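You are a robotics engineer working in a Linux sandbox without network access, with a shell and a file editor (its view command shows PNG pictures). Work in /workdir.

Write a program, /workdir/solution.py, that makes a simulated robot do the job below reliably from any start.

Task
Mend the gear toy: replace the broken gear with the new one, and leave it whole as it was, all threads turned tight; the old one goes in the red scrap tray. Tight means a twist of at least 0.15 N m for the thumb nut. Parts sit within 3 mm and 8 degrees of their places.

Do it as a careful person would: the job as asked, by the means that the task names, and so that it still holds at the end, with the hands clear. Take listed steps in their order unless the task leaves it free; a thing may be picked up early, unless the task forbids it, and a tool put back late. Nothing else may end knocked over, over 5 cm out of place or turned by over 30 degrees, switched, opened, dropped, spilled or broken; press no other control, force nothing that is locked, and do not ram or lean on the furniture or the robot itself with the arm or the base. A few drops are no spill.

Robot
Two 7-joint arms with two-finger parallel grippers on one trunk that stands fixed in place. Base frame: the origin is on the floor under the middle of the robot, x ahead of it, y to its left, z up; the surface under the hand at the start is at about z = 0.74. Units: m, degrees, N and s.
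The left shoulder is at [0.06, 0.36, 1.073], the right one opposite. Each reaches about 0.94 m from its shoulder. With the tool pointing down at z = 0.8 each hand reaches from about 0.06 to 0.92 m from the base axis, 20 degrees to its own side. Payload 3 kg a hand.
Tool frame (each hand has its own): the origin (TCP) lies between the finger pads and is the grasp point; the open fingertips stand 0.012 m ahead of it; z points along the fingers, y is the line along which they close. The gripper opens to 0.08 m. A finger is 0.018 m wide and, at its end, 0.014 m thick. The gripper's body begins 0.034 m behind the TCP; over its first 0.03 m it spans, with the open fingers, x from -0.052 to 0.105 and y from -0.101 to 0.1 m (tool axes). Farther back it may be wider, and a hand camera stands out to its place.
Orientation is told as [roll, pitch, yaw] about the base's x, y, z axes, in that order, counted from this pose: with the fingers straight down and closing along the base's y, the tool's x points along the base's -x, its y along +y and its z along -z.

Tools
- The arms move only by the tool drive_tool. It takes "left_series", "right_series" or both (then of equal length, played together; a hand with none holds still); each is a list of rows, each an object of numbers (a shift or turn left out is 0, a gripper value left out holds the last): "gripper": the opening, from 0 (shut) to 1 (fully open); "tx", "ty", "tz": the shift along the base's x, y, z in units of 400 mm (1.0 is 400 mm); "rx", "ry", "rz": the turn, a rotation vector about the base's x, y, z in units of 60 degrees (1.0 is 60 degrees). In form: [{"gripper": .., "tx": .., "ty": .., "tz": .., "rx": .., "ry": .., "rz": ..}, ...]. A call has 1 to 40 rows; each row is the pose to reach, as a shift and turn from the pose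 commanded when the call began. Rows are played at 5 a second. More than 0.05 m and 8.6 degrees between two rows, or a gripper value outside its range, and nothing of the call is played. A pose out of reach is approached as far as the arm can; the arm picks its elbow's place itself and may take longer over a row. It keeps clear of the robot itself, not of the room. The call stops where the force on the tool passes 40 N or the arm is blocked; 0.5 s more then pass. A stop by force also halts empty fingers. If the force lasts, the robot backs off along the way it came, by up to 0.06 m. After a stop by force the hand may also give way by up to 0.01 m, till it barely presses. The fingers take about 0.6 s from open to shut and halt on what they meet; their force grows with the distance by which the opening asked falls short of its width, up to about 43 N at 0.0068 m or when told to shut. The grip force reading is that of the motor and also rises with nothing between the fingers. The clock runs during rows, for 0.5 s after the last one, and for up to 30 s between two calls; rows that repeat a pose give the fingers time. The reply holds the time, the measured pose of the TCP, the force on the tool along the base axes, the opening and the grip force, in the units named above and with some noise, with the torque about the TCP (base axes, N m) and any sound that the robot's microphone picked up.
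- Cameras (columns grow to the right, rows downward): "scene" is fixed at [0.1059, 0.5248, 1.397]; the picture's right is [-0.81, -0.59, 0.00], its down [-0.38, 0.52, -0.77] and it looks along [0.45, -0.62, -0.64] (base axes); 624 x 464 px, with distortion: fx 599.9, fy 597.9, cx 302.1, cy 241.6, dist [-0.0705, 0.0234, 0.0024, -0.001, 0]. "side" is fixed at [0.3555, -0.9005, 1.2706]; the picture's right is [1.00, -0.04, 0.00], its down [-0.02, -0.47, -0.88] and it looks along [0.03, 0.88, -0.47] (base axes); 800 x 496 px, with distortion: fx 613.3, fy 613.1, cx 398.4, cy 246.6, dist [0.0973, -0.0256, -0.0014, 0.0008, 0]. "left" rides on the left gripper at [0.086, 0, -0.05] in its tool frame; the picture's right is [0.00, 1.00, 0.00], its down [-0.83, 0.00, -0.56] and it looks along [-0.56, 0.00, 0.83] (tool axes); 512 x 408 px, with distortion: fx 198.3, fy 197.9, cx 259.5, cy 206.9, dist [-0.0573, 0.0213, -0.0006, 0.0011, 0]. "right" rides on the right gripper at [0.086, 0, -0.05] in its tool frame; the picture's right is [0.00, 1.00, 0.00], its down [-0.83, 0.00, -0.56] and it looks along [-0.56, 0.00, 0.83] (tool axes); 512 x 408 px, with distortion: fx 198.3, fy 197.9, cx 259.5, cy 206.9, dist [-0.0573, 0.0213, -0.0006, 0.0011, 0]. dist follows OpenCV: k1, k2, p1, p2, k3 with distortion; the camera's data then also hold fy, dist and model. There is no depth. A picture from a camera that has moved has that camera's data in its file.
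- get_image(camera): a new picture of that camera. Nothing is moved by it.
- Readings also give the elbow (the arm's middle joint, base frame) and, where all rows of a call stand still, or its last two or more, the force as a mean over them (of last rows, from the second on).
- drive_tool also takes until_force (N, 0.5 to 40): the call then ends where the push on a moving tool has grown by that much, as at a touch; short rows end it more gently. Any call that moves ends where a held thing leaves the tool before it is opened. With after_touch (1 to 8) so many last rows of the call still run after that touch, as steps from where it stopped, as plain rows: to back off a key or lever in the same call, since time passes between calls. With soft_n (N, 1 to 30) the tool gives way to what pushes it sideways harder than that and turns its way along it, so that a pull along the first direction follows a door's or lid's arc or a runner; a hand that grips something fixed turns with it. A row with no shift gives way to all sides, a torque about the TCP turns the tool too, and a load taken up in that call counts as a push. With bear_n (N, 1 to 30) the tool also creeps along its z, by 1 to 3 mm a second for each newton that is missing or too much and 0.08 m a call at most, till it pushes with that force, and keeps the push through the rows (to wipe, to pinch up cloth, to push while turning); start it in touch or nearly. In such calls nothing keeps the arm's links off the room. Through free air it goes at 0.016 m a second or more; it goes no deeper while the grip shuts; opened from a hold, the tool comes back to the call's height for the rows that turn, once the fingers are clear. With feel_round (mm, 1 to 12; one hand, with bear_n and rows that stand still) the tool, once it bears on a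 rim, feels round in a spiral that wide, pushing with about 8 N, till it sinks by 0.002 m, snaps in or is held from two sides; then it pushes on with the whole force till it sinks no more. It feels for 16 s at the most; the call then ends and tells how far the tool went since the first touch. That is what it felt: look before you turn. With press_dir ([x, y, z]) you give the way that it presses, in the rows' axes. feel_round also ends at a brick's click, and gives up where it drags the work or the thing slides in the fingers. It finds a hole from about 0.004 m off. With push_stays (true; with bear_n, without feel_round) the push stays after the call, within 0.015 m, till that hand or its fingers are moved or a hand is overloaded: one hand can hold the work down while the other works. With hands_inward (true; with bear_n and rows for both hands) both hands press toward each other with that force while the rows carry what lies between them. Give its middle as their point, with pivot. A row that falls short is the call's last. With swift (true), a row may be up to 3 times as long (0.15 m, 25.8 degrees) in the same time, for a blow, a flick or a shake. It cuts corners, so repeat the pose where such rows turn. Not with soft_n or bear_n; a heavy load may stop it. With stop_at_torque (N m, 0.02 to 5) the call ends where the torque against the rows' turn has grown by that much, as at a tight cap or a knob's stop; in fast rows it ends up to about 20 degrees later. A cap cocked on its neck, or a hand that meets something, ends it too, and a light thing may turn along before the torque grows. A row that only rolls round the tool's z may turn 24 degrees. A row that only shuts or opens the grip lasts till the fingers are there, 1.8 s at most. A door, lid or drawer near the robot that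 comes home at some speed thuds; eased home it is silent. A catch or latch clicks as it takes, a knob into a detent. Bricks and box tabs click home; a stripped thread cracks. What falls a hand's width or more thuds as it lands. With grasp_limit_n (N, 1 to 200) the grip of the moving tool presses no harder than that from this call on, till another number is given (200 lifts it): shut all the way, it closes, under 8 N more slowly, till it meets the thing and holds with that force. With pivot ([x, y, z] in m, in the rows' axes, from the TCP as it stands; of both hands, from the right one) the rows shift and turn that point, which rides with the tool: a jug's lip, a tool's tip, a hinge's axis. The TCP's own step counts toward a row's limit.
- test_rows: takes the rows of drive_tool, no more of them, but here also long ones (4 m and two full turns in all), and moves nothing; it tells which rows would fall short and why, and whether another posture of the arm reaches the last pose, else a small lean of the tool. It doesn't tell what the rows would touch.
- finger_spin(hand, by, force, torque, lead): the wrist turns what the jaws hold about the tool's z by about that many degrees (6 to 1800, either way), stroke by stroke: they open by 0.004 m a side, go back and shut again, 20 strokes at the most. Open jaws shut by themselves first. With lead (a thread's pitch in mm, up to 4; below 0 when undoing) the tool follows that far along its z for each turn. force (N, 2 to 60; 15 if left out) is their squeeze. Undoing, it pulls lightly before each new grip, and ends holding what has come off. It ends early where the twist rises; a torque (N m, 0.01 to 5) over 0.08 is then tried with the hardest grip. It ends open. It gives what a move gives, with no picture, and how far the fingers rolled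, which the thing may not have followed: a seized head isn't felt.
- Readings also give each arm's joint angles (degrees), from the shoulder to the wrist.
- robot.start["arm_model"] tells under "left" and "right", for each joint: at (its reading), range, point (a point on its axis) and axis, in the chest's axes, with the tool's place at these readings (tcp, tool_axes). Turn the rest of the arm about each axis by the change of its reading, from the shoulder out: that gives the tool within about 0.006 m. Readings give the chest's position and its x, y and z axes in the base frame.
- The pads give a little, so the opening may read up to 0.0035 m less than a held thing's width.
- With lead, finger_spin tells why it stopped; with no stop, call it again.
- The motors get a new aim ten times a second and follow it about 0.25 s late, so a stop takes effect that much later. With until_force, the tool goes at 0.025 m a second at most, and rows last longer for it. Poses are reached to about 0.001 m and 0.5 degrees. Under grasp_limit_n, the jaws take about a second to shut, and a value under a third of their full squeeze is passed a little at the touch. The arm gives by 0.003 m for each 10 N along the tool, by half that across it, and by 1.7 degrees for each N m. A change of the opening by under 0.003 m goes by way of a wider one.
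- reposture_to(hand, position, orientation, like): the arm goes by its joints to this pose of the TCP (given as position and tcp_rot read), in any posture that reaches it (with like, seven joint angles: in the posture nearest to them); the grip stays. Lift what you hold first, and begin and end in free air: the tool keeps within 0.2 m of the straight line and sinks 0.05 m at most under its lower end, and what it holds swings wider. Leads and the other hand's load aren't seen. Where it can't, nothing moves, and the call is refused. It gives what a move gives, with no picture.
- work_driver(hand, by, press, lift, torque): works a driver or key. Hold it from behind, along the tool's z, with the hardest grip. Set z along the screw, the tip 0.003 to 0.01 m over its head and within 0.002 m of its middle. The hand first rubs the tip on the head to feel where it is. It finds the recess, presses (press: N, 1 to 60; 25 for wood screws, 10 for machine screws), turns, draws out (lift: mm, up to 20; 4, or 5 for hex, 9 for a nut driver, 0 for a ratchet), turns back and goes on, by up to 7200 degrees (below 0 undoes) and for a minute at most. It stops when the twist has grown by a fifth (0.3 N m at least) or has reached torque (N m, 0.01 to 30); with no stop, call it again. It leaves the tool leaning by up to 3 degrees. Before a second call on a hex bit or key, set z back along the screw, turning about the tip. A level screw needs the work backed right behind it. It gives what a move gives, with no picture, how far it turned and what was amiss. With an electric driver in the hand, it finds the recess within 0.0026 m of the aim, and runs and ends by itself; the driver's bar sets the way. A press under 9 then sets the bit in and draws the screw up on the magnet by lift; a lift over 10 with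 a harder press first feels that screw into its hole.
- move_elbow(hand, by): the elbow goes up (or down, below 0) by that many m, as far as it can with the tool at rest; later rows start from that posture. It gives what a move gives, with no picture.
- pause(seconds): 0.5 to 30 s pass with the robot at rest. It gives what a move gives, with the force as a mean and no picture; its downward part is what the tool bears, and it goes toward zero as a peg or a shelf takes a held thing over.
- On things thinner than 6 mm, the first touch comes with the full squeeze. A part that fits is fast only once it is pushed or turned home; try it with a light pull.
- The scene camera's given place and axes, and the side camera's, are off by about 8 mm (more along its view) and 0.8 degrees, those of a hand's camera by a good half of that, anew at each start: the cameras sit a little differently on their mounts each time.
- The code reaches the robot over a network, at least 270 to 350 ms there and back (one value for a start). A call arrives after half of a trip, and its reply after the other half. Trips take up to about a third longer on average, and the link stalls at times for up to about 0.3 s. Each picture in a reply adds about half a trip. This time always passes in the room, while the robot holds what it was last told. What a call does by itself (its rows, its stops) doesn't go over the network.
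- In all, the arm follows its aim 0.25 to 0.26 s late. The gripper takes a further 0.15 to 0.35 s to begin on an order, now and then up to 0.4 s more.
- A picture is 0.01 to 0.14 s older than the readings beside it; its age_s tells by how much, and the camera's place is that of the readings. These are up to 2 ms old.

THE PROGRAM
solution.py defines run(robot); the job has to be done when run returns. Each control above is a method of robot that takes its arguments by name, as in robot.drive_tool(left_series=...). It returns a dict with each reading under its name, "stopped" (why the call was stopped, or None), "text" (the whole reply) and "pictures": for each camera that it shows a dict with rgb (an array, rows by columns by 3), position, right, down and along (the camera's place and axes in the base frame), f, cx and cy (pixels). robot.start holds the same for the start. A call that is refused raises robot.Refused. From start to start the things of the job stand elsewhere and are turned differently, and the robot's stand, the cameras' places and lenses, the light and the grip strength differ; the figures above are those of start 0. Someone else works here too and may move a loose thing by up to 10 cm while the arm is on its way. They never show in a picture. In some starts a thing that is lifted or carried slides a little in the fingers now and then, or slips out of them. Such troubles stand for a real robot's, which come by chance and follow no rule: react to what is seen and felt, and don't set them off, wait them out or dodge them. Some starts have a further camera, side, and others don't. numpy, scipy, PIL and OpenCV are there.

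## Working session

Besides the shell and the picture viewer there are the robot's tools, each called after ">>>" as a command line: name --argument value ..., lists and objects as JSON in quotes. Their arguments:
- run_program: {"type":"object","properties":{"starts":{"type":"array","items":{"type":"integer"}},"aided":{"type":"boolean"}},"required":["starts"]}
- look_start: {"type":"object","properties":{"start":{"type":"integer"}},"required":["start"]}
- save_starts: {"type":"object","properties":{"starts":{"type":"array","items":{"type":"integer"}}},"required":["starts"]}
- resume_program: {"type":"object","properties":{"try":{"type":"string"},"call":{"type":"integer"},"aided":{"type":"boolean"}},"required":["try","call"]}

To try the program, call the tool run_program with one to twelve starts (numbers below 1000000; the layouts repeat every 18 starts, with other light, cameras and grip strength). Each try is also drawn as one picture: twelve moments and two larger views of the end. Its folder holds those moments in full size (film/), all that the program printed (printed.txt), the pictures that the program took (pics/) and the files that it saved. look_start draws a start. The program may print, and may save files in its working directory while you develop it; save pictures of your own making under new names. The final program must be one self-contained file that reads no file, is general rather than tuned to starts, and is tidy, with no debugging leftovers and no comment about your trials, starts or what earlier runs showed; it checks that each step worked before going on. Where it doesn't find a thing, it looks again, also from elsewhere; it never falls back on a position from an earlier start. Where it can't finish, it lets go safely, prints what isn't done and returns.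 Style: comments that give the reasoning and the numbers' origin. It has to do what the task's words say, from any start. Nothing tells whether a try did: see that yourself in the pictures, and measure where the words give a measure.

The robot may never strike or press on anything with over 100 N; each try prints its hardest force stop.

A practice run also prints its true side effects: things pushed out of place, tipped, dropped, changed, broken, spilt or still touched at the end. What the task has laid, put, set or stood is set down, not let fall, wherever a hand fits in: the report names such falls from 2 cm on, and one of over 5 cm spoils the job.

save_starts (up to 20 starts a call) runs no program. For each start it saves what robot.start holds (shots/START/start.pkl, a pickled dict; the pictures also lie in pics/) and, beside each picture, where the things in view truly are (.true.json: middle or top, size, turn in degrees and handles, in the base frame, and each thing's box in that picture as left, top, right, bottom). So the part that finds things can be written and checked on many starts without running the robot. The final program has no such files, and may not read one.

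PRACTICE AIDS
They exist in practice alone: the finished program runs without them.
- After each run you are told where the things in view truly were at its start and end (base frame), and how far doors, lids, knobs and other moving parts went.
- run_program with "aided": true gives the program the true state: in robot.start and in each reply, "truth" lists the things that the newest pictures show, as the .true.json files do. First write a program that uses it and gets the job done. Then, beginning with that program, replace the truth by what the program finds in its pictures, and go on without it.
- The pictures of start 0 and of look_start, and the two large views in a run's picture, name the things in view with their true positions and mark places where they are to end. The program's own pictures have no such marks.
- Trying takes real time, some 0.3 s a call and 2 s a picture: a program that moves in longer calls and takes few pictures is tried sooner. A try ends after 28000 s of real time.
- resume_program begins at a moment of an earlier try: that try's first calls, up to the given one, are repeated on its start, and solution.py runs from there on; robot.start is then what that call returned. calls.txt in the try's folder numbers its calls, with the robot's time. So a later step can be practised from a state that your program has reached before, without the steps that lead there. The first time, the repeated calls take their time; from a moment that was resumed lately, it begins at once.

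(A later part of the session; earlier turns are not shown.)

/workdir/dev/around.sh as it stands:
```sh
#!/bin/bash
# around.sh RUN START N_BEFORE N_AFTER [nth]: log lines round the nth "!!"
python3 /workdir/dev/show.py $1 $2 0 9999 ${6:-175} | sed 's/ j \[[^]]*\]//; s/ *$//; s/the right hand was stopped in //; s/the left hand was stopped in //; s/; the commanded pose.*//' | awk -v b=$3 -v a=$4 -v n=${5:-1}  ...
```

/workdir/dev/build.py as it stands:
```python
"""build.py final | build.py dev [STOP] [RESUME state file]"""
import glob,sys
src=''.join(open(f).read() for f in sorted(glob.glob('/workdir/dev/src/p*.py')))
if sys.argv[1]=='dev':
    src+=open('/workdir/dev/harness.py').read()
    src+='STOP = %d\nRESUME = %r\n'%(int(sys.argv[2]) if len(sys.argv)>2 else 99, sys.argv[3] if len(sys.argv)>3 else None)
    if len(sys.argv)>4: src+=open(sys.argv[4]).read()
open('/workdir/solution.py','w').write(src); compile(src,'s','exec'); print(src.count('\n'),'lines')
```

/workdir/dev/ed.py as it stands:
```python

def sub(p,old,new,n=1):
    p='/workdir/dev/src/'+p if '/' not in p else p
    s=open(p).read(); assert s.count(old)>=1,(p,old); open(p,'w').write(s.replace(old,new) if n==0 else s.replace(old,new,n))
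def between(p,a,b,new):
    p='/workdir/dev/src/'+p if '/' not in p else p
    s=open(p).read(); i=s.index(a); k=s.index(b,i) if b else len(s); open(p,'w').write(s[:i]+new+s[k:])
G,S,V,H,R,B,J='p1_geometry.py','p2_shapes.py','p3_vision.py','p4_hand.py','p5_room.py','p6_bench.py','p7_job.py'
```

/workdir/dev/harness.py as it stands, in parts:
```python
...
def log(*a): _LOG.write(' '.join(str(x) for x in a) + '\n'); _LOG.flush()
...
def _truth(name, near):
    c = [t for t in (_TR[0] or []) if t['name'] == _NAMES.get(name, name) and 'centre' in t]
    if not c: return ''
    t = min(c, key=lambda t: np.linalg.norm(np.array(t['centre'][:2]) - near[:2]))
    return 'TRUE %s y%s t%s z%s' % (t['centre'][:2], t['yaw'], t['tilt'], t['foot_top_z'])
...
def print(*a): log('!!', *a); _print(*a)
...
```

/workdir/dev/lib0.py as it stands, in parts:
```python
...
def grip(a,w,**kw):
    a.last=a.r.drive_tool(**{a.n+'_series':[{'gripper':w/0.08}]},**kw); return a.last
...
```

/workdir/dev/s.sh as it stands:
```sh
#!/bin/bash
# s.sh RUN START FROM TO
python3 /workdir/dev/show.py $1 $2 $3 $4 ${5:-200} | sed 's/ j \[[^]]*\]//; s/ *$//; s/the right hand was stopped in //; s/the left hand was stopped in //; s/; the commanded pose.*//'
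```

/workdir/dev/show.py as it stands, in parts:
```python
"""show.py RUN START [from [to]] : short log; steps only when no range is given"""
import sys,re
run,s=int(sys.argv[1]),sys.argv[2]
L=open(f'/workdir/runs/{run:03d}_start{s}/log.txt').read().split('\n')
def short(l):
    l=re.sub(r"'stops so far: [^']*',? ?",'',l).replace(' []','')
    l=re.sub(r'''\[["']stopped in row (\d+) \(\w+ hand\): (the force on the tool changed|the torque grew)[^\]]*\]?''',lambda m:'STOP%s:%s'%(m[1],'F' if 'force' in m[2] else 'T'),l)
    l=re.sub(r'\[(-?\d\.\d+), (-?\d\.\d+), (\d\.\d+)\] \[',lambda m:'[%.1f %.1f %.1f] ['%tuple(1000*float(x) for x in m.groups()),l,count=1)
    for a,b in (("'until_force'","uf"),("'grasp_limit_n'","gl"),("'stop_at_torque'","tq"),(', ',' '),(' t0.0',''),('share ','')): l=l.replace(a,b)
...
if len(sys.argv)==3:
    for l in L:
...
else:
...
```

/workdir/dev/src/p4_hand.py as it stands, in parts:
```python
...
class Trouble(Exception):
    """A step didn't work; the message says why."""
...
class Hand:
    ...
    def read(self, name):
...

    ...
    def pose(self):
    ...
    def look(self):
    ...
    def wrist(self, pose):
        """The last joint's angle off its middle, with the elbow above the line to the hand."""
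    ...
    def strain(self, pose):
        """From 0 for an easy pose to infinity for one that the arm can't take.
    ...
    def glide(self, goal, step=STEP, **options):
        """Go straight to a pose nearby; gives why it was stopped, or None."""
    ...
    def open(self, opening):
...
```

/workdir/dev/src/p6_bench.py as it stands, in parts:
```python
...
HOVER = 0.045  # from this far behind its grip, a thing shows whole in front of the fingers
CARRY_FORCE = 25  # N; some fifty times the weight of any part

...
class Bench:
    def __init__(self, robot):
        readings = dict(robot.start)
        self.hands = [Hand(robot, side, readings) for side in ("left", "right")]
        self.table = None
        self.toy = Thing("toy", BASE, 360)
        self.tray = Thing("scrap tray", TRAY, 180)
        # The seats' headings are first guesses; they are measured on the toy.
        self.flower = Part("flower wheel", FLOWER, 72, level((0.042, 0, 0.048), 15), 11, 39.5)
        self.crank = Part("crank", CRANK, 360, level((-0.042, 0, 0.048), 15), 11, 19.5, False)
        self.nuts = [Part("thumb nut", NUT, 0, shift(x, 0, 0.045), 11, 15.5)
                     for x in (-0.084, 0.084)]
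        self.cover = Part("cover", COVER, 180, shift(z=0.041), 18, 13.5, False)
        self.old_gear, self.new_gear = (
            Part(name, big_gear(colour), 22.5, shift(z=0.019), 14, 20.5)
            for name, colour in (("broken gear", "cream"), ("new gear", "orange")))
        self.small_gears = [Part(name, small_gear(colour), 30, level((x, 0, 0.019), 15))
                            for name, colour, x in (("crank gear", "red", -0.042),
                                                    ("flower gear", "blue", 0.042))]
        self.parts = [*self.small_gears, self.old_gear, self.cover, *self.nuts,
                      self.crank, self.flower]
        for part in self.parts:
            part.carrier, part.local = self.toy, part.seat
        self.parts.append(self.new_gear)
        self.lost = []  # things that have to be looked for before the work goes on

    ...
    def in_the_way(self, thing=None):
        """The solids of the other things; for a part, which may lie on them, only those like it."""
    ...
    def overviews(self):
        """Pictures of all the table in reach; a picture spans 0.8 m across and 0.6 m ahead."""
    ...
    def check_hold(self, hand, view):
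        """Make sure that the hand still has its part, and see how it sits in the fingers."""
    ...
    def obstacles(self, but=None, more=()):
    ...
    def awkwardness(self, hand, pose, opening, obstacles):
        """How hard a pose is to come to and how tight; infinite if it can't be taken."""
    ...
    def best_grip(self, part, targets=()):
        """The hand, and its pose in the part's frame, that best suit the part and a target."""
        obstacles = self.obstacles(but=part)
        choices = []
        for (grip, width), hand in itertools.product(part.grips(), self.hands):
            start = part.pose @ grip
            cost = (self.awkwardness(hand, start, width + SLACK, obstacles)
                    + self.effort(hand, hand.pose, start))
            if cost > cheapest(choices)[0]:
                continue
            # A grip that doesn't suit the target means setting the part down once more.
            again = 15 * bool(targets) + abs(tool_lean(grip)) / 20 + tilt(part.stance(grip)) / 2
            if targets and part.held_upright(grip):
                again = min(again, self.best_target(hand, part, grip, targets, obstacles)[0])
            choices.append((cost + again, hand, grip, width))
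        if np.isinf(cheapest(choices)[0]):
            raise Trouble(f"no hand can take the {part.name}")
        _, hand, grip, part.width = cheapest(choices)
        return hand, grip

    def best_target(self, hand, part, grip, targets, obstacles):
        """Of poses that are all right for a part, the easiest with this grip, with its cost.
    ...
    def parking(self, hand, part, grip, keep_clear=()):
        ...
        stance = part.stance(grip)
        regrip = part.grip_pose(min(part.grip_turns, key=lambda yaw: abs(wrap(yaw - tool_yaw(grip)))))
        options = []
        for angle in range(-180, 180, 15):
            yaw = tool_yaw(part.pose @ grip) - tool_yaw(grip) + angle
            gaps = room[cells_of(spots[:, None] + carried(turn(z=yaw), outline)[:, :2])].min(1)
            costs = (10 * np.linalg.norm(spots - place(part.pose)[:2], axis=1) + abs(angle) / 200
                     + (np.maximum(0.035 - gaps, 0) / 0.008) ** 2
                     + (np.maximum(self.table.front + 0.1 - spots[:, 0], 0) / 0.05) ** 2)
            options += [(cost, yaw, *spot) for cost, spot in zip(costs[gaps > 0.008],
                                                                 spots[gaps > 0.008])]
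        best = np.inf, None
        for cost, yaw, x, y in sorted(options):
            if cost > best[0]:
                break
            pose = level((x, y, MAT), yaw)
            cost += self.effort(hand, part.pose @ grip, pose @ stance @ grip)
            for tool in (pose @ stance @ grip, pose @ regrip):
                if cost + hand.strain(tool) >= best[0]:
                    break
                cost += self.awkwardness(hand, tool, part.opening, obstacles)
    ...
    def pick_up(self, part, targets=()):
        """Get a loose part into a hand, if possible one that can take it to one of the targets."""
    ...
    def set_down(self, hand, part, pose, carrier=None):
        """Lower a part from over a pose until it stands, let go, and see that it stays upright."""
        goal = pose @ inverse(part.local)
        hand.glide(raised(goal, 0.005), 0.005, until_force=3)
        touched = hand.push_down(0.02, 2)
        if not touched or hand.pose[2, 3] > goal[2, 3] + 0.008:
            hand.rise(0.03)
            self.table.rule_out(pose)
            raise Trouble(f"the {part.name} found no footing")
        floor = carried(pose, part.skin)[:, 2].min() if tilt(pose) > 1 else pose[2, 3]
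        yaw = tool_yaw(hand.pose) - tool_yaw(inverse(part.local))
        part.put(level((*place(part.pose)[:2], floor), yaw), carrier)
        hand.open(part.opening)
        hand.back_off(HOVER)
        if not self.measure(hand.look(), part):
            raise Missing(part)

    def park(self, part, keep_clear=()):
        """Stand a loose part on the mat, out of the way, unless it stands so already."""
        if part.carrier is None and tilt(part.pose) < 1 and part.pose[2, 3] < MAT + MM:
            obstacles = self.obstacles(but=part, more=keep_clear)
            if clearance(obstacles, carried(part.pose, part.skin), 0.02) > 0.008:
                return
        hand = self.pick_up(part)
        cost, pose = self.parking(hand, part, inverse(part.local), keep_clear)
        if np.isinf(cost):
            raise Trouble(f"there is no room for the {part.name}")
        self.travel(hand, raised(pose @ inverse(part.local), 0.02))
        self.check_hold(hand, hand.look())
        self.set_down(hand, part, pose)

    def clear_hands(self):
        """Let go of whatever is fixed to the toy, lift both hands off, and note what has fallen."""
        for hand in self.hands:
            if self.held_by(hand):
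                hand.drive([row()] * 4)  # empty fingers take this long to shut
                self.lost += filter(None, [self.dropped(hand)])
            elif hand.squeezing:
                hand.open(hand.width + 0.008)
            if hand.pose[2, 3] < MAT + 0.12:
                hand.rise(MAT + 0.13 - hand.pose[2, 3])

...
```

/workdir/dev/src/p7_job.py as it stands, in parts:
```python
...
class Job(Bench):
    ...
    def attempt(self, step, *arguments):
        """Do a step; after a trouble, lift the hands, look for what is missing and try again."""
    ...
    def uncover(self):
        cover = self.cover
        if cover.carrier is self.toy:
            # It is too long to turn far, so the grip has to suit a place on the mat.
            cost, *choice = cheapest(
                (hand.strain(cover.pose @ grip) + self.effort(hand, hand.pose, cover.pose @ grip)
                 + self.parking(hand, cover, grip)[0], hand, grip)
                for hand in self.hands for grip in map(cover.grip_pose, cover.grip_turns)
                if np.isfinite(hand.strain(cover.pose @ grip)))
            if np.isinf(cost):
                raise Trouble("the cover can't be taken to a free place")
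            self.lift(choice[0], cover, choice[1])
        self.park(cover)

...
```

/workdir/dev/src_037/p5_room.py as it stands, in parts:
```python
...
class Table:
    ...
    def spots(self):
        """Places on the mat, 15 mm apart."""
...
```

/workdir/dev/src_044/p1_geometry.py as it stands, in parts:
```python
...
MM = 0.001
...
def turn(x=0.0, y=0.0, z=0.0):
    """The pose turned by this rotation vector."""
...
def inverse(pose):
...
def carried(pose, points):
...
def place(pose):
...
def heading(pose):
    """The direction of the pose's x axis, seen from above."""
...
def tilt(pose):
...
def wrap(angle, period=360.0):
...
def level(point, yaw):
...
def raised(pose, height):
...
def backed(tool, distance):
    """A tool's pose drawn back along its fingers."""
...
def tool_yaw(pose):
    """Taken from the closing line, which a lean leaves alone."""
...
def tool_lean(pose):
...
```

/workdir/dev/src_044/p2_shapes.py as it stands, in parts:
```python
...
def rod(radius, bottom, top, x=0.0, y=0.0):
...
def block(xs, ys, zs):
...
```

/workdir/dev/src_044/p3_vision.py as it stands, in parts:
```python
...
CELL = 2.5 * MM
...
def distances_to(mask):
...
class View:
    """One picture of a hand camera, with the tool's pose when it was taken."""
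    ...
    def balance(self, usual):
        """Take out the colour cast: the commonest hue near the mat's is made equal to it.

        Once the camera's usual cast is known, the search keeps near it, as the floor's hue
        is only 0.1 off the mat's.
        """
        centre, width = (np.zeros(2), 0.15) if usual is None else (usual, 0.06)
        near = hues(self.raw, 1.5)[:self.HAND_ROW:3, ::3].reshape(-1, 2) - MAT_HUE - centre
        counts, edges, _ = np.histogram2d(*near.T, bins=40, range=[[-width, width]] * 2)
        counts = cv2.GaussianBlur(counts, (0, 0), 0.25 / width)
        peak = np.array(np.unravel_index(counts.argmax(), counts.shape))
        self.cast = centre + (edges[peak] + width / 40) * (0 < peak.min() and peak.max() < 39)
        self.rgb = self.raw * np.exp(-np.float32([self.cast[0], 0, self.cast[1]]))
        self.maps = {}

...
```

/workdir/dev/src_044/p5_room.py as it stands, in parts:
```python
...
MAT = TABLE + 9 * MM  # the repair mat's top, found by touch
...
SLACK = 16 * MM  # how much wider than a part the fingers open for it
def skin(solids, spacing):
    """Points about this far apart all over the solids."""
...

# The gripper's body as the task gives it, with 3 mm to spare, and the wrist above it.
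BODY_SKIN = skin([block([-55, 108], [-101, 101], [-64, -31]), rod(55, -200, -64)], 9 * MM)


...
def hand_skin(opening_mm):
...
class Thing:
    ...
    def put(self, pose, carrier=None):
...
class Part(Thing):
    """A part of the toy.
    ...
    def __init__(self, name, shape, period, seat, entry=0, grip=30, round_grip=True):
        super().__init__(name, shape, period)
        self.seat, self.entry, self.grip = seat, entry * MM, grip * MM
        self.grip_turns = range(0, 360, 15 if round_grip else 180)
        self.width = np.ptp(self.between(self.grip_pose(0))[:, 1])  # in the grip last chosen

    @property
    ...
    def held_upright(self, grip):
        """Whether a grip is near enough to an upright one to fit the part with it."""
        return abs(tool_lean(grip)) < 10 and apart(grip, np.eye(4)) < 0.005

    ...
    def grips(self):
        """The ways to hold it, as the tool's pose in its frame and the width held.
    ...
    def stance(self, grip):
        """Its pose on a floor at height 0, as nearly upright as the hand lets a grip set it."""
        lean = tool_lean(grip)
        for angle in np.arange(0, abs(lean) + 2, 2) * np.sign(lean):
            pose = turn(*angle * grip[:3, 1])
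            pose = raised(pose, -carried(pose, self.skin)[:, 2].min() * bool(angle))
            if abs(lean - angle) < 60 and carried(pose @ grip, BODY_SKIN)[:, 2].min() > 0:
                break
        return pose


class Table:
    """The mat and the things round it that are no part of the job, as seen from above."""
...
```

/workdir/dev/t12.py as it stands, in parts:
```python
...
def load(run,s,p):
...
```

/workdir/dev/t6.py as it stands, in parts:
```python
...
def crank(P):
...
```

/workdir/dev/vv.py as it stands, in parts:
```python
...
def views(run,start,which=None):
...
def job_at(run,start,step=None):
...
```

```bash
cd /workdir; cp -r dev/src dev/src_046; cat > /tmp/e.py <<'E'
exec(open('/workdir/dev/ed.py').read())
sub(V,"(np.zeros(2), 0.15) if usual is None","(np.zeros(2), 0.3) if usual is None")
sub(R,"""            if abs(lean - angle) < 60 and carried(pose @ grip, BODY_SKIN)[:, 2].min() > 0:
""","""            if abs(lean - angle) < 60 and carried(pose @ grip, hand_skin(20))[:, 2].min() > -MM:
""")
sub(R,"""# The gripper's body as the task gives it, with 3 mm to spare, and the wrist above it.
BODY_SKIN = skin([block([-55, 108], [-101, 101], [-64, -31]), rod(55, -200, -64)], 9 * MM)
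""","""# The gripper's body as the task gives it, with 3 mm to spare, and the wrist above it.
BODY_SKIN = skin([block([-55, 108], [-101, 101], [-64, -31]), rod(55, -200, -64)], 9 * MM)
""")
sub(B,"""            raise Trouble(f"there is no room for the {part.name}")
""","""            raise self.no_room(part)
""")
sub(B,"""    def clear_hands(self):""","""    def no_room(self, part):
        \"\"\"Map the mat anew, as a shadow or a glare may have passed for a thing on it.\"\"\"
        self.table = Table(sum(self.overviews(), []), self.toy.pose, self.in_the_way())
        return Trouble(f"there was no room for the {part.name}")

    def clear_hands(self):""")
sub(J,"""                raise Trouble("the cover can't be taken to a free place")
""","""                raise self.no_room(cover)
""")
E
python3 /tmp/e.py; cat > /tmp/a.py <<'E'
exec(open('/workdir/dev/vv.py').read())
for d in sorted(glob.glob('/workdir/runs/04[0-6]_start*')):
    if not os.path.exists(d+'/views.pkl') or not os.path.exists(d+'/state01.pkl') or not os.path.exists(d+'/state00.pkl'): continue
    run,s=int(d[-12:].split('_')[0][-3:]) if 0 else int(os.path.basename(d)[:3]),int(d.split('start')[1])
    vs=[];out=[]
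    with open(d+'/views.pkl','rb') as f:
        for i in range(8):
            r=pickle.load(f)
            v=View(dict(r['pic'],rgb=cv2.imdecode(r['jpg'],1)),r['offset'],r['mount'],r['opening'],None); v.side=r['side']; v.truth=r['truth']; vs.append(v)
    j=job_at(run,s,1); first=[v.cast for v in vs]
    for h in j.hands:
        own=[v for v in vs if v.side==h.side]; c=np.median([v.cast for v in own[1:]],0)
        for v in own: v.balance(c); v.mount=h.mount
    t=Table(vs,j.toy.pose,j.in_the_way())
    full=(distances_to(1-t.mat)>0.01).sum()
    bad=[i for i,v in enumerate(vs) if abs(first[i]-v.cast).max()>0.04]
    if bad or t.free.sum()/full<0.97 or abs(t.mat.sum()*CELL**2/(.84*.32)-1)>0.07: print(run,s,'bad',bad,'free %.2f mat %.2f'%(t.free.sum()/full,t.mat.sum()*CELL**2/(.84*.32)),np.round([v.cast for v in vs[:2]],2).tolist())
E
python3 /tmp/a.py
```

```text
40 8 bad [1] free 0.98 mat 0.97 [[-0.01, 0.02], [0.03, -0.01]]
41 26 bad [1] free 0.99 mat 0.97 [[0.04, -0.07], [0.06, -0.07]]
41 28 bad [1] free 0.98 mat 0.96 [[-0.05, 0.03], [-0.02, 0.04]]
42 37 bad [0, 1] free 0.97 mat 0.96 [[-0.02, 0.05], [-0.02, 0.06]]
42 45 bad [0] free 0.99 mat 0.97 [[0.01, 0.02], [0.04, -0.01]]
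42 52 bad [2] free 0.98 mat 0.97 [[-0.01, 0.02], [0.02, -0.0]]
45 44 bad [1] free 0.99 mat 0.97 [[-0.02, -0.01], [-0.02, -0.0]]
46 109 bad [0, 1] free 0.98 mat 0.96 [[-0.04, 0.02], [-0.06, 0.04]]
```

```bash
cd /workdir; diff -r dev/src_046 dev/src | grep '^[<>]' | cut -c1-140; cat dev/x_seat.py | head -30; grep -n "^== [23]" runs/046_start119/log.txt runs/046_start122/log.txt; dev/around.sh 46 122 8 14 1 170 | sed 's/ Tz [-0-9.]*//'
```

```text
<         centre, width = (np.zeros(2), 0.15) if usual is None else (usual, 0.06)
>         centre, width = (np.zeros(2), 0.3) if usual is None else (usual, 0.06)
<             if abs(lean - angle) < 60 and carried(pose @ grip, BODY_SKIN)[:, 2].min() > 0:
>             if abs(lean - angle) < 60 and carried(pose @ grip, hand_skin(20))[:, 2].min() > -MM:
<             raise Trouble(f"there is no room for the {part.name}")
>             raise self.no_room(part)
> 
>     def no_room(self, part):
>         """Map the mat anew, as a shadow or a glare may have passed for a thing on it."""
>         self.table = Table(sum(self.overviews(), []), self.toy.pose, self.in_the_way())
>         return Trouble(f"there was no room for the {part.name}")
<                 raise Trouble("the cover can't be taken to a free place")
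>                 raise self.no_room(cover)

def HOOK(job, index):
    if index != 4: return False
    nut = job.nuts[1]; rng = np.random.default_rng(int(job.toy.pose[0, 3] * 1e4))
    twist = [row(swing=(0, 0, a)) for a in (6, 12, 18, 24, 18, 12, 6, 0)]
    def spiral(r):
        k = np.arange(1, 17); rad = r * np.minimum(1, np.minimum(k / 3, (16 - k) / 3))
        return [row((q * np.cos(a), q * np.sin(a), 0), (0, 0, 8 * (i % 2 == 0))) for i, (q, a) in enumerate(zip(rad, k * np.pi / 4))]
    S = {'still': lambda h: h.drive([row()] * 8, bear_n=5, press_dir=DOWN),
         'twist': lambda h: h.drive(twist, bear_n=5, press_dir=DOWN),
         'soft': lambda h: h.drive(twist, bear_n=5, soft_n=1.5, press_dir=DOWN),
         'spiral': lambda h: h.drive(spiral(1.5 * MM), bear_n=5, press_dir=DOWN)}
    for r in (1.0, 1.6, 2.4):
        for name, f in S.items():
            try:
                hand, _ = job.bring(nut, range(0, 360, 30))
                toy0 = job.toy.pose; a = rng.uniform(0, 6.28)
                goal = shift(r * MM * np.cos(a), r * MM * np.sin(a)) @ job.toy.pose @ nut.seat @ inverse(nut.local)
                hand.glide(raised(goal, nut.entry + 0.02)); hand.approach(raised(goal, nut.entry + 0.004))
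                hand.push_down(job.gap(nut) - THREAD + 0.004, 3); g0 = job.gap(nut); p0 = hand.pose
                s = f(hand); g1 = job.gap(nut); F = hand.read('force'); p1 = hand.pose
                hand.push_down(max(job.gap(nut) - THREAD, 0) + 0.004, 3); g2 = job.gap(nut)
                hand.drive([row(swing=(0, 0, q)) for q in (15, 30, 45)])
                up = hand.rise(0.016, 0.003, until_force=3); hand.rise(0.025)
                v = hand.look(); l0 = nut.local; job.check_hold(hand, v); job.measure(v, job.toy)
                log('SEAT', name, r, 'gap %.1f %.1f %.1f' % (g0 / MM, g1 / MM, g2 / MM), 'F', F, 'hand moved', np.round((place(p1) - place(p0))[:2] / MM, 1), 'toy moved %.1f' % (apart(toy0 @ nut.seat, job.toy.pose @ nut.seat) / MM),
                    'slid', np.round((place(nut.local) - place(l0)) / MM, 1), 'up', bool(up), (s or '')[:60])
            except Trouble as e:
                log('SEAT', name, r, 'trouble', e)
    job.attempt(job.screw_on, nut)
runs/046_start119/log.txt:67:== 2 pull off the crank call 54 real 230 cpu 21
runs/046_start122/log.txt:65:== 2 pull off the crank call 52 real 226 cpu 21
runs/046_start122/log.txt:123:== 3 unscrew a thumb nut call 99 real 450 cpu 32
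#66 157s l x2 [381.2 -140.0 816.6] [-0.4 -18.1 -65.9] w 0.037 F [0.3 0.2 -0.6] {uf: 6}
#67 158s l x2 [380.5 -140.5 816.4] [0.1 -17.9 -65.5] w 0.037 F [0.9 -0.2 -1.4] {uf: 6}
#68 160s l x2 [381.0 -141.2 816.7] [0.1 -18.0 -65.5] w 0.0215 F [-0.03 0.08 0.16] {gl: 200}
#69 162s l x9 [380.8 -140.4 851.6] [0.1 -18.0 -65.5] w 0.0215 F [0.2 -0.2 -1.2]  ['heard: pop']
#70 164s l x2 [375.8 -111.0 851.3] [0.1 -18.1 -65.5] w 0.0215 F [-0.1 0.9 -1.5]
#71 165s r x3 [396.7 -244.5 868.4] [-0.1 -31.9 98.9] w 0.015 F [-1.1 -0.8 -0.2]
#72 169s r x14 [441.2 -536.9 929.4] [-0.1 0.1 54.5] w 0.015 F [-0.2 1.0 -0.5]
#73 174s l x16 [351.0 -12.8 793.0] [0.2 -18.2 -80.6] w 0.0 F [-0.2 -0.3 0.4]  ['stopped in row 16 (left hand): the held thing left the to
!! Trying again: something slipped out of the left hand.
#74 175s l x4 [351.1 -12.9 793.1] [0.2 -18.2 -80.6] w 0.0 F [-0.29 0.51 0.49]
#75 177s l x6 [351.4 -13.1 878.5] [0.2 -18.2 -80.6] w 0.0 F [0.8 0.5 0.0]
#76 182s l x18 [351.4 -12.3 1020.3] [0.1 15.0 0.1] w 0.0796 F [0.4 0.1 0.0]
#77 pic17 left
#78 186s l x10 [351.5 -27.5 864.7] [-0.1 0.0 16.8] w 0.0796 F [-0.3 0.1 -0.1]
#79 pic18 left
#80 190s l x10 [351.6 -28.3 864.0] [0.0 0.1 -98.1] w 0.0796 F [0.2 0.4 0.0]
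#81 pic19 left
#82 193s l x9 [351.9 -28.1 863.2] [-0.2 -0.2 147.1] w 0.0796 F [0.4 -0.4 0.4]
#83 pic20 left
   lie crank 0.51 0.82 0.51 0.82 0.81 0.83 0.83 -> 0.83 (351.4 -12.3 755.4 y-84.8 t42.4) near (351.8 -27.9 749.0 y-93.7) TRUE [0.353 -0.035] y-85.0 t44 z[0.734 0.796]
   recognise crank True (351.4 -12.3 755.4 y-84.8 t42.4)TRUE [0.353 -0.035] y-85.0 t44 z[0.734 0.796]
   grip crank right lean part -52 world -10 h 30 w 21 resid 0 awk 0.2
#84 204s l x18 [472.7 433.9 930.1] [0.1 -0.1 -149.7] w 0.0796 F [0.2 0.2 0.3]
```

```bash
cd /workdir; cat > /tmp/e.py <<'E'
exec(open('/workdir/dev/ed.py').read())
sub(B,"""        goal = pose @ inverse(part.local)
        hand.glide(raised(goal, 0.005), 0.005, until_force=3)
""","""        # The crank's handle all but tips it over, so it is set down leaning the other way.
        goal = pose @ turn(y=-CRANK_LEAN * (part is self.crank)) @ inverse(part.local)
        hand.glide(raised(goal, 0.005), 0.005, until_force=3)
""")
sub(B,"CARRY_FORCE = 25 ","CRANK_LEAN = 2.5\nCARRY_FORCE = 25 ")
E
python3 /tmp/e.py; cat > dev/x_lean.py <<'E'

def HOOK(job, index):
    global CRANK_LEAN
    if index != 3: return False
    c = job.crank
    for lean in (2, 4, 6, 0, 2, 4, 6, 0, 2, 4, 8, -1, -2):
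        CRANK_LEAN = lean
        try:
            hand = job.pick_up(c); p = level((*place(c.pose)[:2], MAT), heading(c.pose))
            job.check_hold(hand, hand.look()); t0 = _truth('crank', place(p))
            job.set_down(hand, c, p)
            log('LEAN', lean, 'ok', t0, '->', _truth('crank', place(p)))
        except Trouble as e:
            log('LEAN', lean, e, _truth('crank', place(p)))
            CRANK_LEAN = 3; job.lost.append(c); job.clear_hands(); job.attempt(job.park, c)
    return True
E
python3 dev/build.py dev 99 /workdir/runs/046_start119/state02.pkl dev/x_lean.py
```

```text
2038 lines
```

>>> resume_program --try "046_start119" --call 54 --aided true

```text
start 119: the program ran to its end; ended at 266 s after 58 calls; force stops 0; side effects: none; picture: runs/047_start119/film.png
truly, at the start (base frame, m): gear toy base middle [0.369, -0.26, 0.777], turned -83.0 degrees; crank gear middle [0.364, -0.218, 0.788], turned -68.0 degrees; flower gear middle [0.374, -0.302, 0.788], turned -68.0 degrees; new gear middle [0.409, -0.061, 0.759], turned 70.0 degrees; gear cover middle [0.369, -0.26, 0.795], turned -83.0 degrees; thumb nut middle [0.359, -0.177, 0.801], turned -83.0 degrees; thumb nut middle [0.379, -0.343, 0.801], turned -83.0 degrees; crank middle [0.368, -0.228, 0.819], turned -68.0 degrees; flower wheel middle [0.375, -0.303, 0.816], turned -68.0 degrees; broken gear middle [0.372, -0.26, 0.778], turned -83.0 degrees; scrap top [0.523, -0.075, 0.753], turned -113.0 degrees; repair board middle [0.415, -0.135, 0.744], turned -92.0 degrees; red scrap tray middle [0.523, -0.075, 0.761], turned -113.0 degrees; gear toy leaflet middle [0.749, -0.126, 0.873], turned -90.0 degrees
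truly, at the end (base frame, m): gear toy base middle [0.369, -0.261, 0.777], turned -83.0 degrees; crank gear middle [0.364, -0.219, 0.788], turned -68.0 degrees; flower gear middle [0.374, -0.302, 0.788], turned -68.0 degrees; new gear middle [0.409, -0.061, 0.759], turned 70.0 degrees; gear cover middle [0.369, -0.261, 0.795], turned -83.0 degrees; thumb nut middle [0.359, -0.177, 0.801], turned -83.0 degrees; thumb nut middle [0.379, -0.344, 0.801], turned -83.0 degrees; crank middle [0.342, -0.025, 0.765], turned -109.0 degrees; flower wheel middle [0.488, -0.489, 0.768], turned -69.0 degrees; broken gear middle [0.372, -0.26, 0.778], turned -83.0 degrees; scrap top [0.523, -0.075, 0.753], turned -113.0 degrees; repair board middle [0.415, -0.135, 0.744], turned -92.0 degrees; red scrap tray middle [0.523, -0.075, 0.761], turned -113.0 degrees; folded red t-shirt middle [0.578, 0.694, 0.77], turned -89.0 degrees; folded red t-shirt middle [0.581, 0.698, 0.75], turned -91.0 degrees; tennis ball middle [0.462, 0.369, 0.777], turned 94.0 degrees
Trying again: the crank isn't where it was.
 1435, in lift
    local = self.reach_for(hand, part, grip)
  File "solution.py", line 1429, in reach_for
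    self.come_to(hand, seen, inverse(seen.pose) @ part.pose @ backed(grip, HOVER), part.opening)
    ~~~~~~~~~~~~^^^^^^^^^^^^^^^^^^^^^^^^^^^^^^^^^^^^^^^^^^^^^^^^^^^^^^^^^^^^^^^^^^^^^^^^^^^^^^^^
  File "solution.py", line 1332, in come_to
    raise Missing(thing)
<run_path>.Missing: the crank isn't where it was

During handling of the above exception, another exception occurred:

Traceback (most recent call last):
  File "solution.py", line 1995, in run
    if 'HOOK' in globals() and HOOK(job, index): break
                               ~~~~^^^^^^^^^^^^
  File "solution.py", line 2036, in HOOK
    log('LEAN', lean, e, _truth('crank', place(p)))
                                               ^
UnboundLocalError: cannot access local variable 'p' where it is not associated with a value
```

```bash
cd /workdir; dev/s.sh 47 119 72 115 185 | sed 's/ Tz [-0-9.]*//' | grep -v "uf: 6"
```

```text
#72 175s r x3 [375.9 -323.5 867.7] [0.1 -31.7 96.6] w 0.0147 F [0.6 0.3 0.2]
#73 179s r x14 [381.1 -630.6 931.8] [0.1 -0.3 50.2] w 0.0147 F [0.0 0.0 -0.9]
#74 183s l x13 [325.1 -73.2 786.6] [-0.3 -18.2 -67.0] w 0.0216 F [-0.3 0.2 -0.2]
#75 pic2 left
   hold crank 0.61 in tool [ 5.  -0.1 17.5] was [ 5.4  0.  17.9] turned [0.  0.2 0.1] (325.3 -74.0 768.4 y-67.5 t0.1) TRUE [0.33 -0.084] y-68.0 t0 z[0.768 0.812]
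#76 185s l x4 [324.2 -73.1 772.3] [-0.4 -20.7 -66.5] w 0.0216 F [0.6 -1.0 0.2] {uf: 3}
#77 187s l x12 [324.1 -73.7 768.3] [-0.4 -20.6 -66.5] w 0.0216 F [-0.5 1.2 0.3] {uf: 2} STOP4:F
#78 188s l x1 [324.1 -73.7 768.2] [-0.4 -20.6 -66.5] w 0.0378 F [0.0 -0.2 0.01]
#79 190s l x4 [317.1 -58.3 810.4] [-0.4 -20.6 -66.5] w 0.0378 F [1.0 -1.0 0.2]
#80 pic3 left
   measure crank False 0.17 0.27 0.28 0.24 (324.5 -75.2 749.0 y-67.1) change (0.0 0.0 0.0 y0.0) TRUE [0.334 -0.099] y-70.0 t44 z[0.734 0.796]
!! Trying again: the crank isn't where it was.
#81 192s l x5 [317.1 -59.9 879.5] [-0.3 -20.6 -66.6] w 0.0378 F [0.2 0.0 -0.5]
#82 194s l x4 [317.2 -59.7 980.6] [-0.4 -20.6 -66.5] w 0.0378 F [-1.4 -0.7 -0.1]
#83 196s r x3 [380.8 -631.6 980.1] [0.1 -0.3 50.2] w 0.0147 F [-0.5 -0.4 -0.8]
#84 reposture left [0.4058 -0.0648 1.0982]
#85 reposture right [0.4097 -0.5324 1.0498]
#86 206s l x11 [323.9 -74.0 1018.9] [-0.1 15.2 -0.1] w 0.0796 F [1.0 0.4 -0.3]
#87 pic4 left
#88 210s l x10 [330.4 -90.5 864.7] [0.1 -0.1 10.9] w 0.0796 F [-0.2 0.5 -0.5]
#89 pic5 left
#90 214s l x10 [330.5 -92.2 864.3] [0.3 0.0 -103.9] w 0.0796 F [-0.7 -0.4 0.0]
#91 pic6 left
#92 217s l x10 [330.6 -91.6 864.2] [-0.1 0.1 141.0] w 0.0796 F [-0.3 -0.3 0.3]
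#93 pic7 left
   lie crank 0.84 0.84 0.83 0.83 0.84 0.46 0.83 -> 0.84 (325.8 -78.0 755.7 y-70.9 t42.2) near (330.4 -90.9 749.0 y-80.7) TRUE [0.334 -0.099] y-70.0 t44 z[0.734 0.796]
   recognise crank True (325.8 -78.0 755.7 y-70.9 t42.2)TRUE [0.334 -0.099] y-70.0 t44 z[0.734 0.796]
   grip crank right lean part -52 world -10 h 30 w 21 resid 0 awk 0.0
#94 228s l x19 [481.2 360.2 929.2] [-0.2 -0.1 -160.0] w 0.0796 F [1.1 -0.2 -0.8]
#95 234s r x27 [329.1 -88.1 828.0] [0.3 10.2 111.2] w 0.0376 F [0.9 -0.2 -0.1]
#96 pic8 right
   measure crank True 0.76 (325.7 -78.9 756.8 y-70.9 t42.2) change (-0.2 -0.3 1.3 y-0.0) TRUE [0.334 -0.099] y-70.0 t44 z[0.734 0.796]
   measure crank True 0.76 (325.7 -78.9 756.8 y-70.9 t42.2) change (-0.2 -0.3 1.3 y-0.0) TRUE [0.334 -0.099] y-70.0 t44 z[0.734 0.796]
#101 243s r x2 [331.8 -97.1 784.8] [0.0 10.0 111.0] w 0.0208 F [-0.11 -0.11 0.43] {gl: 25}
#102 245s r x5 [331.9 -96.7 802.2] [0.0 10.0 111.1] w 0.0208 F [-0.4 -0.5 -0.1] {uf: 3}
#103 249s l x10 [402.2 600.2 929.6] [0.1 0.0 -125.1] w 0.0796 F [-0.1 0.8 0.1]
#104 254s r x21 [350.1 5.1 801.4] [-0.3 52.4 65.9] w 0.0208 F [0.0 0.5 0.0]
#105 pic9 right
   hold crank 0.71 in tool [-24.2  -0.2  24.2] was [-23.8  -0.1  24.3] turned [ 0.  -0.6  0.1] (348.5 0.9 767.5 y-115.3 t0.5) TRUE [0.344 -0.009] y-113.0 t3 z[0.766 0.811]
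#106 256s r x4 [354.4 5.1 788.7] [-0.1 55.1 65.8] w 0.0208 F [-0.7 0.1 0.4] {uf: 3}
#107 258s r x12 [353.1 5.1 783.8] [-0.1 55.1 65.8] w 0.0207 F [0.1 -0.4 0.5] {uf: 2} STOP4:F
#108 259s r x1 [353.1 5.1 783.7] [0.4 55.4 66.2] w 0.0366 F [0.03 -0.09 -0.01]
#109 261s r x4 [370.0 38.1 810.3] [0.5 55.4 66.3] w 0.0366 F [-1.0 -0.4 0.7]
#110 pic10 right
   measure crank True 0.51 0.51 0.19 0.50 (347.3 -8.4 749.0 y-108.6) change (8.6 0.3 0.0 y7.0) TRUE [0.342 -0.025] y-109.0 t44 z[0.734 0.796]
   grip crank right lean part -0 world -0 h 14 w 21 resid 0 awk 0.0
#111 265s r x12 [347.7 -10.0 813.4] [-0.4 -0.1 71.4] w 0.0366 F [-0.8 -0.8 0.0]
#112 pic11 right
   measure crank False 0.15 0.15 0.21 0.25 (347.3 -8.4 749.0 y-108.6) change (0.0 -0.0 0.0 y0.0) TRUE [0.342 -0.025] y-109.0 t44 z[0.734 0.796]
!!  1435 in lift
    local = self.reach_for(hand part grip)
  File "solution.py" line 1429 in reach_for
    self.come_to(hand seen inverse(seen.pose) @ part.pose @ backed(grip HOVER) part.opening)
    ~~~~~~~~~~~~^^^^^^^^^^^^^^^^^^^^^^^^^^^^^^^^^^^^^^^^^^^^^^^^^^^^^^^^^^^^^^^^^^^^^^^^^^^^^^^^
  File "solution.py" line 1332 in come_to
    raise Missing(thing)
<run_path>.Missing: the crank isn't where it was
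During handling of the above exception another exception occurred:
Traceback (most recent call last):
  File "solution.py" line 1995 in run
    if 'HOOK' in globals() and HOOK(job index): break
                               ~~~~^^^^^^^^^^^^
  File "solution.py" line 2036 in HOOK
    log('LEAN' lean e _truth('crank' place(p)))
                                               ^
UnboundLocalError: cannot access local variable 'p' where it is not associated with a value
```

```bash
cd /workdir; cat > /tmp/e.py <<'E'
exec(open('/workdir/dev/ed.py').read())
sub(B,"""        # The crank's handle all but tips it over, so it is set down leaning the other way.
        goal = pose @ turn(y=-CRANK_LEAN * (part is self.crank)) @ inverse(part.local)
""","""        goal = pose @ inverse(part.local)
""")
sub(B,"CRANK_LEAN = 2.5\n","")
sub(R,"""        self.grip_turns = range(0, 360, 15 if round_grip else 180)
""","""        self.grip_turns = range(0, 360, 15 if round_grip else 180)
        self.lean_limit = 10  # degrees between its axis and the fingers that fit it
""")
sub(R,"abs(tool_lean(grip)) < 10 and apart","abs(tool_lean(grip)) < self.lean_limit and apart")
sub(B,"""        self.nuts = [Part(""","""        # The crank's handle may tip it over, by 43 degrees; it is then fitted from there.
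        self.crank.lean_limit = 23
        self.nuts = [Part(""")
sub(B,"""            # A grip that doesn't suit the target means setting the part down once more.
            again = 15 * bool(targets) + abs(tool_lean(grip)) / 20 + tilt(part.stance(grip)) / 2
""","""            cost += abs(tool_lean(grip)) / 20 + abs(grip[2, 3] - part.grip) / 0.005
            # A grip that doesn't suit the target means setting the part down once more.
            again = 15 * bool(targets) + tilt(part.stance(grip)) / 2
""")
sub(B,"""        \"\"\"Stand a loose part on the mat, out of the way, unless it stands so already.\"\"\"
        if part.carrier is None and tilt(part.pose) < 1 and part.pose[2, 3] < MAT + MM:
""","""        \"\"\"Stand a loose part on the mat, unless it already lies out of the way.\"\"\"
        if part.carrier is None:
""")
E
python3 /tmp/e.py; cat > /tmp/a.py <<'E'
exec(open('/workdir/dev/vv.py').read())
from multiprocessing import Pool
def one(s):
    rng=np.random.default_rng(s); j=job_at(46,s,11); out=[]
    p0=j.crank.pose
    for yaw in range(0,360,45):
        j.crank.put(level((*place(p0)[:2],0.7557),yaw)@turn(y=42.5))
        t=time.time(); T=[j.toy.pose@j.crank.seat]
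        try:
            h,g=j.best_grip(j.crank,T); c=j.best_target(h,j.crank,g,T,j.obstacles(but=j.crank))[0]
            out.append('%s%+.0f/%.0f/%.0f%s'%(h.side[0],tool_lean(g),g[2,3]*1000,c+j.awkwardness(h,j.crank.pose@g,j.crank.opening,j.obstacles(but=j.crank)),'' if j.crank.held_upright(g) else '!'))
        except Trouble as e: out.append('none')
    return s,' '.join(out),'%.1fs'%(time.time()-t)
with Pool(4) as p:
    for r in p.map(one,(108,109,112,114,118,120,122,123,124,125)): print(*r)
E
nproc; python3 /tmp/a.py
```

```text
2
108 l+18/36/1 l+11/34/2 l-24/19/inf! l-45/20/inf! l-45/20/inf! l+18/36/2 l+18/36/2 l+18/36/1 2.2s
109 r-59/31/inf! l+11/36/2 r+25/19/inf! r-17/36/2 r-17/36/1 r-17/36/14 r-52/26/11! l+18/32/9 3.5s
112 l-59/31/inf! l+18/36/2 r+18/36/4 r+18/24/14 l+18/36/3 l+11/36/5 r-52/32/13! l-52/26/inf! 2.2s
114 l+18/36/1 l+18/36/2 l-24/19/inf! l-24/27/inf! l-59/33/inf! l-52/26/inf! r-52/28/inf! l-3/36/18 2.1s
118 l+11/30/12 l+11/36/2 l-24/19/inf! l-32/19/inf! l+18/36/2 l+18/36/1 l+18/36/8 l+4/34/1 2.6s
120 l-52/26/inf! l-52/34/inf! r+18/36/inf l+18/36/2 l+11/36/1 l+18/36/2 l+11/32/18 r-59/31/16! 3.7s
122 l+11/36/1 l+18/36/2 l-24/19/inf! l-32/19/inf! l+18/36/2 l+18/36/8 l+18/36/1 l+18/36/1 2.8s
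123 l+18/26/13 l+18/32/5 r+4/22/inf l-59/31/inf! l+18/34/9 r-52/26/14! l+4/32/18 l+18/32/5 3.3s
124 r-52/26/15! l-52/26/inf! l-45/34/inf! l-24/23/inf! l+18/36/1 l+18/36/2 l+18/36/5 l+4/34/19 1.3s
125 l+18/36/1 l+18/36/2 r+18/36/2 r+18/36/2 l-17/28/15 r+18/36/1 l+18/32/5 l+18/36/1 1.6s
```

```bash
cd /workdir; cat > /tmp/e.py <<'E'
exec(open('/workdir/dev/ed.py').read())
sub(B,"abs(grip[2, 3] - part.grip) / 0.005","((grip[2, 3] - part.grip) / 0.005) ** 2")
sub(B,"""                     + (np.maximum(self.table.front + 0.1 - spots[:, 0], 0) / 0.05) ** 2)
""","""                     + (np.maximum(self.table.front + 0.1 - spots[:, 0], 0) / 0.05) ** 2)
            if part is self.crank:
                # Turned as it sits on the toy, it can be put back even if it tips over.
                costs += abs(wrap(yaw - heading(self.toy.pose @ part.seat))) / 25
""")
E
python3 /tmp/e.py; cat > /tmp/a.py <<'E'
exec(open('/workdir/dev/vv.py').read())
from multiprocessing import Pool
def one(a):
    run,s=a; j=job_at(run,s,11); out=[]
    p0=j.crank.pose; seat=heading(j.toy.pose@j.crank.seat)
    for yaw in (heading(p0),seat-25,seat,seat+25):
        j.crank.put(level((*place(p0)[:2],0.7557),yaw)@turn(y=42.5))
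        t=time.time(); T=[j.toy.pose@j.crank.seat]
        try:
            h,g=j.best_grip(j.crank,T); c=j.best_target(h,j.crank,g,T,j.obstacles(but=j.crank))[0]
            out.append('%s%+.0f/%.0f/%.0f%s'%(h.side[0],tool_lean(g),g[2,3]*1000,c+j.awkwardness(h,j.crank.pose@g,j.crank.opening,j.obstacles(but=j.crank)),'' if j.crank.held_upright(g) else '!'))
        except Trouble as e: out.append('none')
    return s%18,'%.0f'%wrap(heading(p0)-seat),place(p0)[:2].round(2),' '.join(out)
A=[(46,s) for s in (108,109,112,114,118,120,122,123,124,125)]+[(45,s) for s in (36,39,43,44,47,49,51)]+[(44,38),(44,41)]
A=[a for a in A if os.path.exists('/workdir/runs/%03d_start%d/state11.pkl'%a)]
with Pool(2) as p:
    for r in p.map(one,A): print(*r)
E
python3 /tmp/a.py
```

```text
0 -1 [0.41 0.24] l+18/30/5 l+19/30/6 l+18/30/5 l+19/30/5
1 22 [0.55 0.04] r-52/26/10! l+19/28/20 r-52/26/12! r-52/26/10!
4 -16 [0.36 0.1 ] r-53/26/17! r-52/26/18! l+18/28/16 l-52/26/inf!
6 -29 [0.41 0.17] r-52/26/inf! r-52/26/inf! r-52/26/inf! l+19/32/17
10 -2 [0.36 0.09] l+19/28/6 r-18/28/5 l+18/28/6 l+18/24/16
12 74 [ 0.4 -0. ] r-52/26/10! l+11/30/19 l+12/32/19 r-52/26/15!
14 -92 [0.33 0.04] r-17/28/5 l+11/28/5 l+18/30/3 l+19/28/6
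15 -105 [0.5 0. ] l+18/24/12 l+11/28/21 l+12/30/9 l+5/26/8
16 59 [0.35 0.05] r-52/26/15! l+18/30/13 r-45/24/15! r-52/26/19!
17 -1 [0.46 0.08] l+4/28/3 l+11/28/9 l+4/28/3 l+18/30/5
0 -16 [0.41 0.24] l+18/30/6 l+19/30/6 l+18/30/5 l+19/30/5
3 36 [0.4 0. ] r-52/26/12! r-52/26/15! r-52/26/13! l+18/28/11
7 -15 [0.34 0.1 ] r-53/26/17! r-52/26/17! r-52/26/17! l-52/26/inf!
8 -91 [0.55 0.05] l+19/30/12 r-52/26/15! l+4/24/20 l+5/26/6
11 -0 [ 0.32 -0.07] l+19/26/15 r-52/26/14! l+18/26/15 r-53/26/14!
13 14 [ 0.36 -0.04] r-52/26/13! r-52/26/14! r-52/26/13! r-53/26/13!
15 -105 [ 0.5  -0.01] l+19/26/8 r-46/24/13! l+11/30/5 l+19/26/8
```

```bash
cd /workdir; cat > /tmp/a.py <<'E'
exec(open('/workdir/dev/vv.py').read())
from multiprocessing import Pool
def one(a):
    run,s=a; j=job_at(run,s,11); out=[]; c=j.crank
    p0=c.pose; seat=heading(j.toy.pose@c.seat); ob=j.obstacles(but=c); T=j.toy.pose@c.seat
    for yaw in (seat,):
        c.put(level((*place(p0)[:2],0.7557),yaw)@turn(y=42.5)); best=[]
        for (g,w),h in itertools.product(c.grips(),j.hands):
            if not c.held_upright(g) or abs(g[2,3]-.022)>.0045: continue
            a,b=j.awkwardness(h,c.pose@g,w+SLACK,ob),j.awkwardness(h,T@g,w+SLACK,ob)
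            best.append((min(a,99)+min(b,99),h.side[0],round(tool_lean(g)),round(g[2,3]*1000),round(tool_yaw(g)),'start %.1f strain %.1f/%.1f wrist %.0f'%(a,h.strain(c.pose@g),h.strain(backed(c.pose@g,HOVER)),h.wrist(c.pose@g)),'target %.1f strain %.1f'%(b,h.strain(T@g))))
        out+=min(best)[1:]
    return s%18,'%.0f'%seat,place(p0)[:2].round(2),*out
A=[(46,s) for s in (108,109,112,114,118,120,122,123,124,125)]+[(45,s) for s in (36,39,43,44,47,49,51)]+[(44,38),(44,41)]
A=[a for a in A if os.path.exists('/workdir/runs/%03d_start%d/state11.pkl'%a)]
with Pool(2) as p:
    for r in p.map(one,A): print(*r)
E
python3 /tmp/a.py
```

```text
0 -99 [0.41 0.24] l 18 26 0 start 3.7 strain 0.3/0.3 wrist -32 target 5.7 strain 0.1
1 -100 [0.55 0.04] l 18 26 0 start 18.2 strain 0.2/0.2 wrist -20 target 5.9 strain 0.3
4 -49 [0.36 0.1 ] l 18 26 0 start 14.9 strain 0.0/0.0 wrist 37 target 5.7 strain 0.0
6 -70 [0.41 0.17] l 11 26 0 start 16.3 strain 0.1/0.1 wrist 5 target 4.9 strain 0.0
10 -126 [0.36 0.09] l 18 26 0 start 1.5 strain 0.4/0.3 wrist -37 target 5.8 strain 0.2
12 -86 [ 0.4 -0. ] l 5 24 0 start 19.8 strain 0.2/0.3 wrist 6 target 5.4 strain 0.0
14 -67 [0.33 0.04] l 18 26 0 start 0.9 strain 0.0/0.0 wrist 29 target 5.7 strain 0.0
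15 -74 [0.5 0. ] l 12 26 0 start 7.3 strain 0.3/0.5 wrist 11 target 4.9 strain 0.0
16 -62 [0.35 0.05] l 4 26 0 start 19.7 strain 0.0/0.0 wrist 31 target 4.0 strain 0.0
17 -31 [0.46 0.08] l 4 26 0 start 0.3 strain 0.1/0.2 wrist 49 target 4.1 strain 0.0
0 -99 [0.41 0.24] l 18 26 0 start 3.7 strain 0.3/0.3 wrist -32 target 5.7 strain 0.1
3 -91 [0.4 0. ] l 11 26 0 start 18.2 strain 0.1/0.2 wrist 2 target 4.9 strain 0.0
7 -58 [0.34 0.1 ] l 18 26 0 start 16.0 strain 0.0/0.0 wrist 30 target 5.6 strain 0.0
8 -77 [0.55 0.05] l 4 24 0 start 14.5 strain 0.7/0.9 wrist 2 target 5.4 strain 0.0
11 -67 [ 0.32 -0.07] l 18 26 0 start 7.8 strain 1.0/1.1 wrist 37 target 7.1 strain 1.5
13 -64 [ 0.36 -0.04] l 18 26 0 start 16.9 strain 0.0/0.0 wrist 34 target 5.6 strain 0.0
15 -73 [ 0.5  -0.01] l 11 26 0 start 3.8 strain 0.4/0.6 wrist 13 target 4.9 strain 0.0
```

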